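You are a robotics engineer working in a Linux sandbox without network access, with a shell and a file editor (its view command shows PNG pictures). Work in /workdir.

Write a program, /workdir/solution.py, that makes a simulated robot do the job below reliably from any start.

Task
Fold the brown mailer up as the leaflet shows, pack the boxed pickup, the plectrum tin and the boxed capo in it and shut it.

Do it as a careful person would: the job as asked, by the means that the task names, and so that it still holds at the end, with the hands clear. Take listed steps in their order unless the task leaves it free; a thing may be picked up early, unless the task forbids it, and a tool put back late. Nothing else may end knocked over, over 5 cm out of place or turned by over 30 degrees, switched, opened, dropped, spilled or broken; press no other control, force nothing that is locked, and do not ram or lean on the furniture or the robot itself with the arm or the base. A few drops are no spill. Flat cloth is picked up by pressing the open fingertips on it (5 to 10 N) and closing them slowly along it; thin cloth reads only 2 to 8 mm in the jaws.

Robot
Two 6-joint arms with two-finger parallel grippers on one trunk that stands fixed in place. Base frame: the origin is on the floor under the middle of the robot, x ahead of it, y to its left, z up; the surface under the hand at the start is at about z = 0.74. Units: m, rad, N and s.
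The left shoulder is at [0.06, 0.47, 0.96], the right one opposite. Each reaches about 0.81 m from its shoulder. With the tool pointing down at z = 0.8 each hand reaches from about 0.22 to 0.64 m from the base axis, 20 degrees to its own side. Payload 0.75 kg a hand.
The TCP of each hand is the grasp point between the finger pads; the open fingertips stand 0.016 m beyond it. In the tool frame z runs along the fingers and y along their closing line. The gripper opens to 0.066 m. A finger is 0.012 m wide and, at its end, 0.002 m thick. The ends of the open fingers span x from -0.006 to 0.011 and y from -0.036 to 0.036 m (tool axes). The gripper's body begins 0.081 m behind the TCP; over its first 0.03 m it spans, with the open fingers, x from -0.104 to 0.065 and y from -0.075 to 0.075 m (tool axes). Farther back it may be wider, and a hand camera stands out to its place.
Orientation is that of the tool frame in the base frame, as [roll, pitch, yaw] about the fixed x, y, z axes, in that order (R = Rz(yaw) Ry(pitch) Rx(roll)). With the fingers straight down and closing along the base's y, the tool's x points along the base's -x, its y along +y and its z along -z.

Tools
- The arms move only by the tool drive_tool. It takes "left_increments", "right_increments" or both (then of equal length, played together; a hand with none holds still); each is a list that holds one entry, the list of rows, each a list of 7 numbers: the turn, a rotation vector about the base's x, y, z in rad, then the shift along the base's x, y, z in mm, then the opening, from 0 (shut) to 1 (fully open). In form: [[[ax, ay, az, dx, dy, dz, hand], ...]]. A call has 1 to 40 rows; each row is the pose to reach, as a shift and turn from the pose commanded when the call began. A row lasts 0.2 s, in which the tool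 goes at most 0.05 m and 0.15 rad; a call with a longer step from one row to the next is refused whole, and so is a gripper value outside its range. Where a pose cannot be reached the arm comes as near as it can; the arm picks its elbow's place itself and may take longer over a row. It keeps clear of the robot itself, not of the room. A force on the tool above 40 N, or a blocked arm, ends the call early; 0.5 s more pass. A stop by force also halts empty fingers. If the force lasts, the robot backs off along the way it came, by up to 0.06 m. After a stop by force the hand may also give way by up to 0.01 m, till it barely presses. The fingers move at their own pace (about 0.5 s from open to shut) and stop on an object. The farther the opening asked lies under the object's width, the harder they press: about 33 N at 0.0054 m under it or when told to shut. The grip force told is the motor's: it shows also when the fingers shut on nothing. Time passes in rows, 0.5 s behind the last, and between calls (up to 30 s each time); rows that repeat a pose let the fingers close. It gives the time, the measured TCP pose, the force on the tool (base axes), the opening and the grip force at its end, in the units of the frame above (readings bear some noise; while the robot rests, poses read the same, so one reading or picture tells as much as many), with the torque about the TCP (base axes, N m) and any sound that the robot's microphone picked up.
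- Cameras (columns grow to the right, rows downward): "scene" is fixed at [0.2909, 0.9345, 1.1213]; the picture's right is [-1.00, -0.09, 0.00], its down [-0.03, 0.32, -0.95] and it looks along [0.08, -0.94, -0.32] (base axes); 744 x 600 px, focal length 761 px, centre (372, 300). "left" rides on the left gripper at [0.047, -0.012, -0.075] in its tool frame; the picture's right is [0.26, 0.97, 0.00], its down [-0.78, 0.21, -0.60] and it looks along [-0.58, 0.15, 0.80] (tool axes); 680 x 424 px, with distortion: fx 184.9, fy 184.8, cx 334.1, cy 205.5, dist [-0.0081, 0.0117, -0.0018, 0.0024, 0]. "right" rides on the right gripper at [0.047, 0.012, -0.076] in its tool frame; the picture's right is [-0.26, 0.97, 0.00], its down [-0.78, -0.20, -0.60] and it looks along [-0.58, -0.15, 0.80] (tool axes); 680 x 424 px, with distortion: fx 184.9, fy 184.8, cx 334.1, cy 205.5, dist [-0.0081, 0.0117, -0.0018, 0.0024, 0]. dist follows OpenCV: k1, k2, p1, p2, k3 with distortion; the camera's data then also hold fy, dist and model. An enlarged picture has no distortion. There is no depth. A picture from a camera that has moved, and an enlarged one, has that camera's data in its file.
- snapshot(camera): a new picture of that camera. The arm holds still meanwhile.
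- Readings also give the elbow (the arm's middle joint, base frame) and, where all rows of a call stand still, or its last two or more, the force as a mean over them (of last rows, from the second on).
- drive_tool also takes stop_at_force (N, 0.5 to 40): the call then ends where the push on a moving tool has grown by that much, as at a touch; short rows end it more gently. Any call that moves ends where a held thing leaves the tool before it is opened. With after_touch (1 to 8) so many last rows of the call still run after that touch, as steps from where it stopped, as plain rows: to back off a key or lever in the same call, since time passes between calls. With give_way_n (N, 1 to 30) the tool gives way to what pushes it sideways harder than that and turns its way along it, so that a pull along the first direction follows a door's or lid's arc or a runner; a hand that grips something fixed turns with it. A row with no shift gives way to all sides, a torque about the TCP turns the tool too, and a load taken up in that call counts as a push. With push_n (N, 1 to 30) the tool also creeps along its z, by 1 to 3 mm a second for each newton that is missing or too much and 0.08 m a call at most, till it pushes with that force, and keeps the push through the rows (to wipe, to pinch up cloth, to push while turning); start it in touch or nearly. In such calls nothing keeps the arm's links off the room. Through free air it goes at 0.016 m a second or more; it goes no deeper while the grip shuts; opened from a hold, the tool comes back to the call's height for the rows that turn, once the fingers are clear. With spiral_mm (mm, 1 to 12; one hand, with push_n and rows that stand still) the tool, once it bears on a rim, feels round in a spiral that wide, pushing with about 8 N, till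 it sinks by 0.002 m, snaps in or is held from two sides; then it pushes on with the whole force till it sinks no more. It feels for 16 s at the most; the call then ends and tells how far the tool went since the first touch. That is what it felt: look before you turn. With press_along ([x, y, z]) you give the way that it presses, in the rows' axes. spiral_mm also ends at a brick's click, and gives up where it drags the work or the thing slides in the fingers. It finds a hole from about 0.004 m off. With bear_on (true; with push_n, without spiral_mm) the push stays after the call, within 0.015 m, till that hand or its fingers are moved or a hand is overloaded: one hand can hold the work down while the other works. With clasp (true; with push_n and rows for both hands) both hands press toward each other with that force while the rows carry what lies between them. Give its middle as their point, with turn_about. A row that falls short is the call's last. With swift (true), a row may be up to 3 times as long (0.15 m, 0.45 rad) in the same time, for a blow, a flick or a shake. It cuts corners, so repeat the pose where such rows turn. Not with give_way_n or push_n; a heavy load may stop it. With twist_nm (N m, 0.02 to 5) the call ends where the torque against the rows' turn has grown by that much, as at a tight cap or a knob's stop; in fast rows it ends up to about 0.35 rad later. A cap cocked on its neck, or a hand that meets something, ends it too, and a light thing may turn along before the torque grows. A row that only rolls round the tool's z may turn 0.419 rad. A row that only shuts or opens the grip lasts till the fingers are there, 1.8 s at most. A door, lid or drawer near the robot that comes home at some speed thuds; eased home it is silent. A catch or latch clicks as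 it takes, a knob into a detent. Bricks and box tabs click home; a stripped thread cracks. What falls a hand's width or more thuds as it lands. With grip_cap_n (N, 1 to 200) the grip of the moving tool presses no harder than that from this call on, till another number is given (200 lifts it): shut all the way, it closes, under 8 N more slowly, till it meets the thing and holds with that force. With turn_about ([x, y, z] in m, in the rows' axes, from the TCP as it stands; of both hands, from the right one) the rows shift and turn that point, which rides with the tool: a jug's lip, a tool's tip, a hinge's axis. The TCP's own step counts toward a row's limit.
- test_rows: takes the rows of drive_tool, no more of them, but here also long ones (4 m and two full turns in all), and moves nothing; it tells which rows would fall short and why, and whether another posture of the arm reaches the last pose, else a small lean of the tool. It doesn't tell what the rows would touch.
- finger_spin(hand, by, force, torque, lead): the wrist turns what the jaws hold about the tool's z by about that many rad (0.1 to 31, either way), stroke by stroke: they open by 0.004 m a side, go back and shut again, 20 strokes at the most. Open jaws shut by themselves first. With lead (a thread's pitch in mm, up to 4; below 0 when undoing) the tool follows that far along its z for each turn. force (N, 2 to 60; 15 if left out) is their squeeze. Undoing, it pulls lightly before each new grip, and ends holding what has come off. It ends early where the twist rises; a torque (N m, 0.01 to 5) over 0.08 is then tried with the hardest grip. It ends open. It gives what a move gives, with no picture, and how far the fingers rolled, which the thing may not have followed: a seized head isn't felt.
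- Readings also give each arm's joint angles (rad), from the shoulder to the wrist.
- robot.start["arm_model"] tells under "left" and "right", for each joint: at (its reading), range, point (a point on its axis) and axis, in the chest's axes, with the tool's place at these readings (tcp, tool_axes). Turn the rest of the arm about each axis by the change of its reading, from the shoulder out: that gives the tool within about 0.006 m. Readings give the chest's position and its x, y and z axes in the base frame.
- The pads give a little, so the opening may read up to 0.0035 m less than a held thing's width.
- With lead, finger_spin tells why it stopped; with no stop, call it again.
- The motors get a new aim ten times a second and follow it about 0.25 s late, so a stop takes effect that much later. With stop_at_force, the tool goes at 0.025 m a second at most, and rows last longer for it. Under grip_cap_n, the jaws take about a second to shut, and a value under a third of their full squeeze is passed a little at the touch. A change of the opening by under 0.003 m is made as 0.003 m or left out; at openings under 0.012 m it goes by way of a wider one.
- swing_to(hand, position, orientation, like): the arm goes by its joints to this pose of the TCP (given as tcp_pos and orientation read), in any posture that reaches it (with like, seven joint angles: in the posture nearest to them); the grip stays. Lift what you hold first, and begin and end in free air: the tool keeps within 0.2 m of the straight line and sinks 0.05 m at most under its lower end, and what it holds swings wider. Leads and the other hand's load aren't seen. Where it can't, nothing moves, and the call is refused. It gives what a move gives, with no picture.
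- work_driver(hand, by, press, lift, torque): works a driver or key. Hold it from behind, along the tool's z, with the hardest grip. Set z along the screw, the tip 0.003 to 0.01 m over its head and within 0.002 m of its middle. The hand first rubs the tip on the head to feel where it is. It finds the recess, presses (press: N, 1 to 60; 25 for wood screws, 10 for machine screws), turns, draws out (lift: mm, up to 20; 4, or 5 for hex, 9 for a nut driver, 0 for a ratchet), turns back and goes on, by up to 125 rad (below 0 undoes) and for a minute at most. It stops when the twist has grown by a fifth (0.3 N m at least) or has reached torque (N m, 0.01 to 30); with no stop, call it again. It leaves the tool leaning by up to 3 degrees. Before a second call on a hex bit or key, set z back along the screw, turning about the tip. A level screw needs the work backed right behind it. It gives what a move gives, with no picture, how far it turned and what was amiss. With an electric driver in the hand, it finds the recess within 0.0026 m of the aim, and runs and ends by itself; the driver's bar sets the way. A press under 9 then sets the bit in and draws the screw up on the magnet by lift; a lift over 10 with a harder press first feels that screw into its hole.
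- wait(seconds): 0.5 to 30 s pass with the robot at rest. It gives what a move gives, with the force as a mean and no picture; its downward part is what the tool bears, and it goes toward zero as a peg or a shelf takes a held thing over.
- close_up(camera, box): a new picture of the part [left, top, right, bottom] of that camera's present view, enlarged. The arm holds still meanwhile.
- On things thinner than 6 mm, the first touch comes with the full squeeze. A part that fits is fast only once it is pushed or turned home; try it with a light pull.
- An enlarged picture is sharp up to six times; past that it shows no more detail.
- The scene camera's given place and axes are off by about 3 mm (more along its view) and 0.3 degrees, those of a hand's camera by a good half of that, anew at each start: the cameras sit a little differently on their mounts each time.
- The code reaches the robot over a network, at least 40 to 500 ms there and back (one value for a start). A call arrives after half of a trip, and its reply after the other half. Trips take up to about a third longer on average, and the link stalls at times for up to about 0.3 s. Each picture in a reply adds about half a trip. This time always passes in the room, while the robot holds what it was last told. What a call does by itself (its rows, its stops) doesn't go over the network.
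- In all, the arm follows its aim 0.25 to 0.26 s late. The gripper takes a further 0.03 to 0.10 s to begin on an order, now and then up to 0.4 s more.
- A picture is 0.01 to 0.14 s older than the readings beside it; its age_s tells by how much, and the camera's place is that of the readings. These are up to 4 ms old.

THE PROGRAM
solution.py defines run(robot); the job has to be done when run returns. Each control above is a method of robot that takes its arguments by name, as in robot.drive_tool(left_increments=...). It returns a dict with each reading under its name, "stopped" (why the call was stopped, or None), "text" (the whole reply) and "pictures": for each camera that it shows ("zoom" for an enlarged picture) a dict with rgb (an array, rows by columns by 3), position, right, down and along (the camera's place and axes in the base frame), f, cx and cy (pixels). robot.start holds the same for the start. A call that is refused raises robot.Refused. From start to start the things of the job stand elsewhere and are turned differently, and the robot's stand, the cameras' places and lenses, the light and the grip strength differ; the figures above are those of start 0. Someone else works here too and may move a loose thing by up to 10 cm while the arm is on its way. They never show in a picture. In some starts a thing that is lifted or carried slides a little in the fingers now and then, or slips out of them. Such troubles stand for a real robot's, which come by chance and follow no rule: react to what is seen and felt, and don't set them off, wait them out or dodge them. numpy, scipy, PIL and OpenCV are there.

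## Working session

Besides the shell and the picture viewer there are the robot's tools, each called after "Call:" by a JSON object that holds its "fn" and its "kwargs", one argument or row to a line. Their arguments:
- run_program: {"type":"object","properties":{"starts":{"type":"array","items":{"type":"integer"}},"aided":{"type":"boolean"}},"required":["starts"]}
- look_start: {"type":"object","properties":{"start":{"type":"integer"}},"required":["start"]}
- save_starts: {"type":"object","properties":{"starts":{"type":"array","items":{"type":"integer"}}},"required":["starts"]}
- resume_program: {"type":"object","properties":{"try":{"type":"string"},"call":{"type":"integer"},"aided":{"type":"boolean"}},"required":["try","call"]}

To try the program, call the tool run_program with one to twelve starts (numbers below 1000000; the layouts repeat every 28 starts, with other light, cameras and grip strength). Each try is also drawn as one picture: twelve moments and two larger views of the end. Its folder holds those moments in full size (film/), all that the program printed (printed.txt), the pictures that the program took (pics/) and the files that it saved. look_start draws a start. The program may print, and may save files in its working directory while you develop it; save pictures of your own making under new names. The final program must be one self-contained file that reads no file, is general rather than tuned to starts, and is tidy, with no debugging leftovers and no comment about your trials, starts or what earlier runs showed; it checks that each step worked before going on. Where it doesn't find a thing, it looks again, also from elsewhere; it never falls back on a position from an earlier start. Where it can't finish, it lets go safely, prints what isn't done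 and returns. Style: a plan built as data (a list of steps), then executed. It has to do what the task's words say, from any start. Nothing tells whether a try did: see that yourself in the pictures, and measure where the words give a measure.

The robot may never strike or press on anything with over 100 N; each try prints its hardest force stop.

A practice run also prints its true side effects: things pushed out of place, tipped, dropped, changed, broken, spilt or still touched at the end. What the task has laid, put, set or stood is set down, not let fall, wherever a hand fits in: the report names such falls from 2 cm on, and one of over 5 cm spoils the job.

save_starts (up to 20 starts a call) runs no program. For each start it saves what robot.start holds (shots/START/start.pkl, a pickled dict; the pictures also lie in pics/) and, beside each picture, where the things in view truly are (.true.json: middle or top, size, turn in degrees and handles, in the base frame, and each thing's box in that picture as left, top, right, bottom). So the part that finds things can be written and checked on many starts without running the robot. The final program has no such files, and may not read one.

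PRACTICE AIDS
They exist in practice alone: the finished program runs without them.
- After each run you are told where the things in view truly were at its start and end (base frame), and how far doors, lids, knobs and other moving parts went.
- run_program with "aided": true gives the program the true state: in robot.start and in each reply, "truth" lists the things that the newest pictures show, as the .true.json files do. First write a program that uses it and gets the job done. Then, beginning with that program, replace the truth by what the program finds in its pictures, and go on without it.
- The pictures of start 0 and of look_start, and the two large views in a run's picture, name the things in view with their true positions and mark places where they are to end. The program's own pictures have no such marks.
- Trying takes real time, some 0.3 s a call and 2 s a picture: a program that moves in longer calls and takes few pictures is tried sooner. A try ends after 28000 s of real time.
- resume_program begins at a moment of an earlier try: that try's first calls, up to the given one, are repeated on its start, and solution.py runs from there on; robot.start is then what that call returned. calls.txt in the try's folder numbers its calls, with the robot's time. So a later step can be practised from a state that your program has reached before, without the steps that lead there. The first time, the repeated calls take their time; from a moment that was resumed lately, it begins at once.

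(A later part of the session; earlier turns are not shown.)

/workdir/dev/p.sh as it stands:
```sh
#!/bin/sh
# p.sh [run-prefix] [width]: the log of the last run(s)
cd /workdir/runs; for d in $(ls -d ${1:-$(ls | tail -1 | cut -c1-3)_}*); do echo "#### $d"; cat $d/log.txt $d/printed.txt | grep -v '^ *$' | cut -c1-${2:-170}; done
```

```bash
cd /workdir
sh dev/p.sh 077_start33 150 | grep -v '^     \. \|^        T' | awk '/CP .* fold the back wall/,/turn the right back ear/' | sed 's/unseen \[\] //; s/ fit.*//'; for s in 29 36 44 50 53; do sh dev/p.sh 077_start$s 150 | awk '/CP .* turn the left back ear in x1/{f=1; print p} f&&n<4{print; n++} {p=$0}' | sed 's/unseen \[\] //; s/ fit.*//' | grep -v CP | cut -c1-110; done
```

```text
== CP 91 before fold the back wall up x1 t=186
    91 right 15 at [40.  0.  5.] lean 30 az -139 close -49 q345 [-0.4  0.7 -2.3]
    96 left 14 at [ 82. 128.   4.] lean 12 az 31 close 90 q345 [-0.3  1.  -0.3]
  look 108 LBE=19 x=315 y=101 yaw=-4 moved [-1.9 -2.3 -0.8]
    108 left 15 at [106. 109.  20.] lean 50 az 57 close 90 q345 [-0.8  1.4  0.4]
  look 121 back=79 LBE=20 x=315 y=101 yaw=-4 moved [-2.3 -3.3  0.6]
    121 right 6 at [  90. -118.  147.] lean 70 az -86 close 180 q345 [-1.4 -0.9  1.1]
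    131 left 15 at [-3. 15. 27.] lean 15 az 90 close -0 q345 [-0.3  0.8  1. ]
  look 154 back=93 LBE=-34 RBE=-34 x=397 y=99 yaw=3 moved [-16.6   4.2   2.8]
== CP 154 before turn the left back ear in x1 t=395
    154 right 10 at [-25. -20.   5.] lean 30 az -122 close 148 q345 [-0.   0.5  0.1]
    159 left 4 at [ 97. 122.  21.] lean 56 az 100 close 10 q345 [ 1.7 -0.9 -0.8]
  STOP 166 stopped in row 26 (left hand): the arm was blocked (hand on something outside); the commanded pose is now the measured one
  look 177 front=1 back=86 lid=0 tuck=-0 LFE=1 LBE=4 LW=0 LO=-0 LT=1 LI=1 RFE=1 RBE=-34 RW=0 RO=-0 RT=1 RI=0 x=386 y=74 yaw=6 unseen ['RT', 'RI'] move
== CP 177 before lay the blank square x3 t=474
    177 left 8 at [ -0. 135.   5.] lean 45 az 138 close 48 q345 [-0.2 -0.5  0.1]
    183 right 6 at [   0. -205.    3.] lean 20 az -139 close 131 q345 [0.  0.5 0. ]
  look 199 x=406 y=96 yaw=-0 moved [ 1.4 -3.8 -0.2]
== CP 199 before turn the left back ear in x2 t=522
    199 right 15 at [-25. -20.   5.] lean 30 az -120 close 150 q345 [-0.   0.6  0.1]
    204 left 10 at [ 76. 138.  18.] lean 56 az 85 close -5 q345 [-1.2  1.1  2.4]
  look 222 LBE=79 RBE=-34 x=405 y=95 yaw=-0 moved [-1.7 -1.6  0.1]
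== CP 222 before turn the right back ear in x1 t=616
  look 173 x=406 y=98 yaw=-1 moved [ 0.8 -1.8 -0.9]
    173 right 14 at [-25. -20.   5.] lean 30 az -120 close 150 q345 [0.  0.5 0. ]
    178 left 8 at [101. 118.  18.] lean 56 az 85 close -5 q345 [-1.1  1.2  2.2]
  look 196 LBE=80 RBE=-40 x=405 y=97 yaw=-1 moved [ 0.5 -1.8 -0.4]
  look 157 back=94 LBE=-34 RBE=-34 x=400 y=97 yaw=2 moved [-14.4   1.6   2.5]
    157 right 8 at [-25. -20.   5.] lean 30 az -122 close 148 q345 [-0.   0.6 -0. ]
    162 left 2 at [ 97. 122.  22.] lean 56 az 100 close 10 q345 [ 1.7 -0.9 -0.8]
  STOP 169 stopped in row 27 (left hand): the arm was blocked (hand on something outside); the commanded pose 
  look 157 back=96 LBE=-40 RBE=-40 x=403 y=97 yaw=2 moved [-10.6   2.1   2.3]
    157 right 12 at [-25. -20.   5.] lean 30 az -123 close 147 q345 [ 0.   0.5 -0. ]
    162 left 6 at [ 99. 118.  23.] lean 56 az 100 close 10 q345 [-1.4  0.9  2.2]
  STOP 167 stopped in row 27 (left hand): the arm was blocked (hand on something outside); the commanded pose 
  look 151 back=94 LBE=-42 RBE=-42 x=398 y=101 yaw=2 moved [-16.3   5.6   1.9]
    151 right 9 at [-25. -20.   5.] lean 30 az -121 close 149 q345 [ 0.1  0.5 -0. ]
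    156 left 3 at [100. 116.  22.] lean 56 az 100 close 10 q345 [ 1.8 -0.9 -0.8]
  STOP 163 stopped in row 26 (left hand): the arm was blocked (hand on something outside); the commanded pose 
  look 137 back=95 LBE=-40 RBE=-40 x=406 y=99 yaw=2 unseen ['LBE'] moved [-7.7  3.6  1.8]
    137 right 13 at [-25. -20.   5.] lean 30 az -123 close 147 q345 [-0.   0.5 -0.1]
    142 left 7 at [ 99. 117.  23.] lean 56 az 100 close 10 q345 [-1.4  0.9  2.2]
  STOP 147 stopped in row 27 (left hand): the arm was blocked (hand on something outside); the commanded pose 
```

```bash
cd /workdir; for s in 29 33 36 50 53; do echo "## $s"; sh dev/p.sh 077_start$s 150 | awk '/CP .* roll the right side wall over x1/,/pack the pickup x1|CP .* end/' | grep -v '^    [0-9]\|look' | sed 's/x=[0-9]* y=[0-9-]* yaw=[0-9-]* //; s/want \[[^]]*\] //g' | paste -sd' ' | sed 's/      \. /\n/g; s/  */ /g' | sed -E 's/^([0-9]+) l tip.* (r tip.*RO=)/\1 \2/; s/ r tip \[[^]]*\] gap [0-9./]* F \[[^]]*\] (T.*LO=)/ \1/; s/front=[0-9]* //; s/tip //; s/before roll the //' | cut -c1-130 | head -$([ $s = 36 ] && echo 24 || echo 30) | grep -v 'gap 0.0/0 F \[[^]]*\] T.*[RL]I=\(8\|9\|10[0-2]\)' ; done
```

```text
## 29
== CP 304 right side wall over x1 t=1032
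313 r [ -5 -94 27] gap 11.2/0 F [ 7 10 4] T RO=90 RT=69 back=86 RI=109
315 r [-10 -96 46] gap 14.0/15 F [ 1 2 -6] T RO=90 RT=69 back=86 RI=109
317 r [-21 -98 17] gap 10.4/0 F [ 6 10 10] T RO=90 RT=69 back=86 RI=110
319 r [-14 -96 14] gap 9.2/0 F [ -8 -11 3] T RO=90 RT=71 back=86 RI=110
321 r [-14 -94 42] gap 14.8/15 F [ 1 2 -7] T RO=89 RT=70 back=86 RI=100
323 r [-26 -99 12] gap 8.8/0 F [-1 3 10] T RO=90 RT=76 back=85 RI=104
325 r [-18 -97 9] gap 8.8/0 F [-10 -14 5] T RO=90 RT=78 back=85 RI=102
363 l [-3 94 24] gap 9.6/0 F [0 0 2] T LO=90 LT=69 LI=110
365 l [-5 95 46] gap 14.0/15 F [ 0 0 -6] T LO=90 LT=69 LI=109 HEARD 367 click, click
367 l [-10 95 26] gap 9.6/0 F [ 6 -10 12] T LO=90 LT=80 LI=100
369 l [-8 95 25] gap 9.2/0 F [-3 1 4] T LO=90 LT=80 LI=100
## 33
== CP 333 right side wall over x1 t=978
343 r [ -1 -94 28] gap 8.5/0 F [12 17 1] T RO=90 RT=61 back=84 RI=118
345 r [-13 -93 48] gap 14.0/15 F [ 4 4 -8] T RO=89 RT=61 back=84 RI=108 HEARD 347 click, click
347 r [-12 -95 45] gap 9.1/0 F [ 1 2 30] T RO=90 RT=80 back=87 RI=100
349 r [-15 -96 45] gap 9.0/0 F [-3 -4 -5] T RO=90 RT=80 back=88 RI=100
384 l [-4 94 23] gap 8.5/0 F [ 4 -4 3] T LO=90 LT=69 LI=111
386 l [-10 94 42] gap 14.6/15 F [ 1 -2 -11] T LO=90 LT=71 LI=103
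388 l [-18 97 23] gap 13.7/0 F [ 1 -4 12] T back=87 LO=90 LT=71 LI=104
390 l [-10 96 22] gap 13.4/0 F [-1 2 7] T back=88 LO=90 LT=71 LI=104
392 l [-9 95 44] gap 16.2/15 F [ 2 -2 -7] T LO=90 LT=70 LI=106
394 l [-12 97 27] gap 11.3/0 F [ 6 -10 17] T LO=90 LT=70 LI=107
396 l [-10 97 26] gap 10.8/0 F [-4 5 8] T LO=90 LT=69 LI=108
398 l [-7 94 89] gap 0.0/0 F [ 2 -4 -3] T LO=90 LT=69 LI=110
400 l [-6 93 89] gap 0.0/0 F [-3 3 -2] T LO=90 LT=69 LI=110
402 l [-9 96 88] gap 0.0/0 F [ 0 0 -7] T LO=90 LT=69 LI=110
404 l [-6 95 89] gap 0.0/0 F [-4 4 0] T LO=90 LT=69 LI=110
406 l [-3 93 87] gap 0.0/0 F [-1 -1 -6] T LO=90 LT=69 LI=109 == CP 413 left side wall over x2 t=1180
417 l [-4 92 19] gap 8.5/0 F [ 8 -10 -5] T LO=90 LT=67 LI=113
419 l [-8 94 46] gap 13.9/15 F [ 0 -3 -8] T LO=90 LT=70 LI=106
421 l [-10 94 29] gap 10.4/0 F [ 4 -9 15] T LO=90 LT=70 LI=108
423 l [-10 94 29] gap 10.2/0 F [ 0 -4 8] T LO=90 LT=69 LI=109
425 l [-6 95 45] gap 14.1/15 F [ 1 -1 -7] T LO=90 LT=69 LI=109 HEARD 427 click, click
427 l [-7 95 35] gap 9.0/0 F [-1 -3 25] T LO=90 LT=81 LI=99
429 l [-6 94 35] gap 9.0/0 F [ 1 -3 0] T LO=90 LT=81 LI=99
## 36
== CP 336 right side wall over x1 t=1093
346 r [ -4 -94 25] gap 8.6/0 F [10 14 -3] T back=84 RI=115 RT=65 RO=90
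348 r [-11 -92 46] gap 14.0/15 F [ 2 5 -7] T back=84 RI=108 RT=61 RO=90
350 r [-20 -97 16] gap 9.5/0 F [2 8 8] T back=84 RI=111 RT=70 RO=90
352 r [-16 -94 14] gap 9.3/0 F [-5 -5 3] T back=84 RI=110 RT=70 RO=90
354 r [-12 -93 46] gap 14.9/15 F [ 2 4 -8] T back=84 RI=108 RT=60 RO=89
356 r [-19 -97 17] gap 9.1/0 F [ 6 12 11] T back=84 RI=113 RT=67 RO=90
358 r [-15 -94 15] gap 9.1/0 F [-1 1 2] T back=84 RI=112 RT=68 RO=90
360 r [ -7 -95 91] gap 0.0/0 F [ 6 10 -4] T back=84 RI=70 RT=39 RO=51
362 r [-10 -94 90] gap 0.0/0 F [4 6 0] T back=84 RI=70 RT=39 RO=51
364 r [-11 -95 87] gap 0.0/0 F [ 5 7 -5] T back=84 RI=70 RT=39 RO=49
366 r [-12 -96 86] gap 0.0/0 F [ 2 1 -5] T back=86 RI=70 RT=39 RO=48 == CP 373 right side wall over x2 t=1198
379 r [ -4 -96 22] gap 8.5/0 F [10 15 0] T back=85 RI=118 RT=62 RO=90
381 r [-10 -94 44] gap 13.8/15 F [ 3 7 -7] T back=85 RI=112 RT=58 RO=90
383 r [-21 -98 14] gap 9.5/0 F [0 2 8] T back=85 RI=112 RT=68 RO=90
385 r [-16 -96 11] gap 9.3/0 F [-11 -12 4] T back=85 RI=112 RT=68 RO=90
387 r [-13 -94 43] gap 14.6/15 F [ 1 4 -6] T back=85 RI=110 RT=60 RO=90
389 r [-22 -98 12] gap 9.1/0 F [ 0 4 11] T back=85 RI=114 RT=66 RO=90
391 r [-16 -94 10] gap 9.0/0 F [-4 -4 7] T back=85 RI=112 RT=68 RO=90
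393 r [ -8 -97 89] gap 0.0/0 F [ 3 5 -4] T back=85 RI=71 RT=39 RO=51
395 r [-11 -92 91] gap 0.0/0 F [-3 -5 1] T RI=71 RT=39 RO=51
397 r [-13 -94 85] gap 0.0/0 F [ 2 2 -6] T back=86 RI=71 RT=39 RO=50
399 r [ -9 -96 87] gap 0.0/0 F [ 3 4 -5] T back=86 RI=71 RT=39 RO=50
401 r [ -7 -96 88] gap 0.0/0 F [ 2 3 -6] T back=87 RI=71 RT=39 RO=48 == CP 408 right side wall over x3 t=1288
## 50
== CP 327 right side wall over x1 t=1018
337 r [ -6 -95 24] gap 8.7/0 F [ 8 10 1] T RI=111 back=86 RT=69 RO=90
339 r [-15 -96 38] gap 14.3/15 F [ 2 3 -10] T RI=99 back=86 RT=73 RO=89
341 r [-20 -96 21] gap 14.6/0 F [ 4 8 14] T RI=101 back=86 RT=72 RO=90
343 r [-17 -95 19] gap 14.3/0 F [-5 -4 7] T RI=103 back=86 RT=72 RO=90
345 r [-13 -96 41] gap 15.2/15 F [ 1 1 -7] T RI=103 back=86 RT=76 RO=90 HEARD 347 click, click
347 r [-16 -98 23] gap 9.3/0 F [ 1 2 19] T RI=99 back=86 RT=81 RO=90
349 r [-15 -98 20] gap 9.0/0 F [-10 -14 6] T RI=99 back=88 RT=81 RO=90
383 l [ 0 94 23] gap 8.7/0 F [ 7 -7 2] T LO=90 LT=70 LI=110
385 l [-5 95 46] gap 13.6/15 F [ 0 0 -6] T LO=90 LT=69 LI=109 HEARD 387 click, click
387 l [-7 95 29] gap 9.3/0 F [ 4 -8 13] T LO=90 LT=80 LI=100
389 l [-7 95 28] gap 9.3/0 F [-2 0 7] T LO=90 LT=80 LI=100
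## 53
== CP 292 right side wall over x1 t=930
302 r [ -5 -93 26] gap 9.0/0 F [10 15 1] T back=85 RO=90 RT=68 RI=112
304 r [-13 -94 43] gap 14.4/15 F [ 1 4 -9] T back=85 RO=89 RT=69 RI=102
306 r [-15 -95 31] gap 11.9/0 F [ 3 6 18] T back=85 RO=90 RT=70 RI=106
308 r [-15 -95 29] gap 11.5/0 F [-5 -6 3] T back=85 RO=90 RT=70 RI=106
310 r [-13 -94 44] gap 15.1/15 F [ 1 2 -8] T back=85 RO=89 RT=68 RI=101 HEARD 312 click, click
312 r [-12 -97 39] gap 9.4/0 F [ 3 4 29] T back=87 RO=90 RT=81 RI=99
314 r [-13 -97 38] gap 9.0/0 F [ 2 3 -3] T back=87 RO=90 RT=81 RI=99
349 l [-7 92 16] gap 8.6/0 F [ 5 -5 3] T LO=90 LT=69 LI=111
351 l [-11 92 37] gap 13.7/15 F [ 1 1 -8] T LO=90 LT=70 LI=105
353 l [-14 93 20] gap 12.6/0 F [ 2 -5 12] T LO=90 LT=70 LI=106
355 l [-15 92 16] gap 12.2/0 F [-5 5 12] T LO=90 LT=70 LI=107
357 l [-12 92 36] gap 14.8/15 F [ 1 1 -8] T LO=90 LT=70 LI=107 HEARD 359 click, click
359 l [-12 95 23] gap 9.4/0 F [ 6 -7 20] T LO=90 LT=80 LI=100
361 l [-12 93 21] gap 9.4/0 F [-8 12 18] T LO=90 LT=80 LI=100
```

```bash
cd /workdir; for s in 29 50; do sh dev/p.sh 077_start$s 150 | awk '/CP .* pack the pickup x1/,/CP .* end/' | grep -v '^     opt' | sed -E "s/unseen \[[^]]*\] //; s/ fit.*//; s/'(tin|capo|board)': \([^)]*\),? ?//g; s/before //; s/front=.*x=/ALL x=/; s/; the comm.*//" | cut -c1-120 | head -$([ $s = 29 ] && echo 62 || echo 12); done
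```

```text
== CP 381 pack the pickup x1 t=1279
  goods 387 {'pickup': ([421.0, -242.0], -45), }
    387 right 5 at [  73. -249.   13.] lean 16 az 134 close -136 q345 [-0.3  0.9 -1.4]
  STOP 393 stopped in row 6 (right hand): the held thing left the tool
  look 404 ALL x=343 y=9 yaw=0 unseen ['LBE', 'RBE
== CP 404 pack the pickup x2 t=1350
  goods 410 {'pickup': ([419.0, -242.0], -45), }
    410 right 4 at [  73. -248.   13.] lean 16 az 135 close -135 q345 [-0.3  0.9 -1.4]
  STOP 417 stopped in row 22 (right hand): the held thing left the tool
  look 427 ALL x=343 y=9 yaw=0 unseen ['back', 'LF
== CP 427 pack the pickup x3 t=1419
  goods 433 {'pickup': ([352.0, -176.0], -1), }
    433 right 4 at [   3. -186.   10.] lean 16 az 178 close -92 q345 [-0.4  0.6 -1.9]
  look 448 x=343 y=9 yaw=0 moved [ 0.4 -0.6 -0.6]
== CP 448 pack the tin x1 t=1479
  goods 454 {}
    454 right 3 at [  13. -305.   14.] lean 16 az 125 close -145 q345 [-0.4  0.8 -1.2]
  look 470 x=343 y=9 yaw=0 moved [ 1.7 -1.1 -0.5]
== CP 470 pack the capo x1 t=1544
  goods 476 {}
    476 right -1 at [ -45. -358.   13.] lean 16 az 137 close -133 q345 [-0.4  0.6 -1.3]
  look 491 x=343 y=8 yaw=0 moved [ 0.8 -2.3 -0.3]
== CP 491 bend the tuck flap x1 t=1606
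    491 left 15 at [-10.  95.  42.] lean 25 az 180 close 90 q345 [ 0.5  0.8 -1.5]
  look 503 x=368 y=99 yaw=-1 moved [-2.2 -0.8 -0.9]
    503 right 10 at [ 59. -56. 223.] lean 65 az -91 close 0 q345 [1.4 0.8 1.3]
  look 518 lid=-1 tuck=40 x=369 y=109 yaw=-1 moved [ 2.5  9.6 -0.1]
== CP 518 bend the tuck flap x2 t=1697
    518 left 15 at [-10.  95.  42.] lean 25 az 180 close -90 q345 [0.6 0.6 1.8]
  look 530 x=372 y=100 yaw=0 moved [1.8 0.2 0.1]
    530 right 12 at [ 47. -56. 216.] lean 71 az -106 close -0 q345 [2.  0.6 0.2]
  look 545 lid=-1 tuck=55 x=373 y=100 yaw=1 moved [ 2.3 -0.7  0.6]
== CP 545 bend the wings x1 t=1788
    545 left 2 at [ 64. 119. 140.] lean 35 az 88 close -0 q345 [-0.7  1.1  1.7]
    549 right 2 at [  63. -119.  140.] lean 35 az -89 close 179 q345 [ 0.6  0.9 -1.1]
  look 562 lid=-0 LW=45 RW=46 x=375 y=96 yaw=3 moved [ 2.6 -3.1  2.8]
== CP 562 turn the wings in x1 t=1841
    562 left 15 at [ 61. 101. 140.] lean 60 az 90 close -180 q345 [-1.3  1.1 -0.9]
    566 right 14 at [  61. -101.  140.] lean 70 az -90 close 0 q345 [1.6 1.  1. ]
  STOP 571 stopped in row 32 (left hand): the force on the tool passed its limit at 50 N (the readings are from after th
  look 583 ALL x=302 y=90 yaw=4 unseen ['LFE', 
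== CP 583 turn the wings in x2 t=1909
    583 left 14 at [ 47. 101. 139.] lean 80 az 92 close 180 q345 [-1.7  1.4 -0.1]
    586 right 15 at [  47. -101.  139.] lean 70 az -93 close -0 q345 [1.8 0.9 0.6]
  look 599 lid=30 tuck=54 LW=97 RW=97 x=304 y=86 yaw=5 moved [ 1.9 -3.7  0.6]
== CP 599 shut the lid x1 t=1964
    599 right 15 at [ 69. -68.   7.] lean 42 az -72 close 108 q345 [ 0.9  0.9 -0.1]
    604 left 15 at [-36. -55. 131.] lean 6 az 0 close -0 q345 [-0.3  1.7  0.6]
  look 618 lid=91 tuck=88 x=301 y=87 yaw=2 moved [-0.5 -0.2 -2.9]
== CP 618 end t=2024
== CP 402 pack the pickup x1 t=1234
  goods 408 {'pickup': ([578.0, -370.0], -146), }
    408 right -2 at [ 242. -375.   13.] lean 16 az 34 close 124 q345 [-0.   1.7 -0.4]
  STOP 418 stopped in row 11 (right hand): the force on the tool passed its limit at 40 N (the readings are from after t
  look 427 ALL x=261 y=116 yaw=-3 unseen ['LFE'
== CP 427 pack the pickup x2 t=1306
  goods 433 {'pickup': ([371.0, -26.0], -3), }
  look 442 ALL x=261 y=116 yaw=-3 unseen ['LFE'
== CP 442 pack the pickup x3 t=1343
  goods 448 {'pickup': ([371.0, -26.0], -3), }
  look 457 ALL x=261 y=116 yaw=-3 unseen ['LFE'
== CP 457 end t=1376
```

```bash
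cd /workdir; wc src/* dev/*.py
```

```text
   328   1682  13864 src/a_core.py
   101    486   4107 src/b_model.py
   275   1719  14146 src/c_vision.py
   120    775   6120 src/d_room.py
   149    712   6831 src/f_job.py
   207   1098   9387 src/g_stroke.py
   208   1597  11482 src/h_fold.py
   100    782   5586 src/i_pack.py
   397   1844  16230 src/k_plan.py
    48    134   3184 dev/cal.py
    24     77   1622 dev/cal2.py
    20     36   1031 dev/e1.py
    16     29    786 dev/e2.py
    29    105   2033 dev/e3.py
    24     68   1133 dev/e4.py
     4     22    296 dev/ed.py
    15     93    703 dev/feas.py
    14     39   1029 dev/fing.py
    21     83   1362 dev/fr.py
    10     33    672 dev/fr2.py
    20     63   1089 dev/ft.py
   217   1882  14628 dev/hook.py
   155   1296  10291 dev/hook_old9.py
    29     97   1736 dev/kin.py
    25     93   1629 dev/lay.py
    71    269   4059 dev/lib0.py
    21     71   1432 dev/model.py
    11     40    642 dev/mont.py
    10     23    686 dev/mos.py
    11     50    533 dev/names.py
    28    107   1665 dev/obs.py
    44    129   2478 dev/rect.py
    18     58    947 dev/sheet.py
  2123  12603 102573 dev/sol.py
    21     91   1399 dev/t1.py
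    32    116   2323 dev/t2.py
    15     58   1030 dev/t3.py
    11     47    650 dev/t4.py
     7     22    360 dev/t5.py
    12     34    600 dev/t6.py
     4     16    202 dev/t7.py
    20     81   1118 dev/t8.py
    18     49    873 dev/top.py
     3     26    174 dev/x.py
    41    151   2916 dev/x_box.py
    40    133   2955 dev/x_ear.py
    50    158   3526 dev/x_ear2.py
    50    195   3829 dev/x_full.py
    45    274   3181 dev/x_law.py
    29    131   2367 dev/x_walls.py
  5291  29777 273495 total
```

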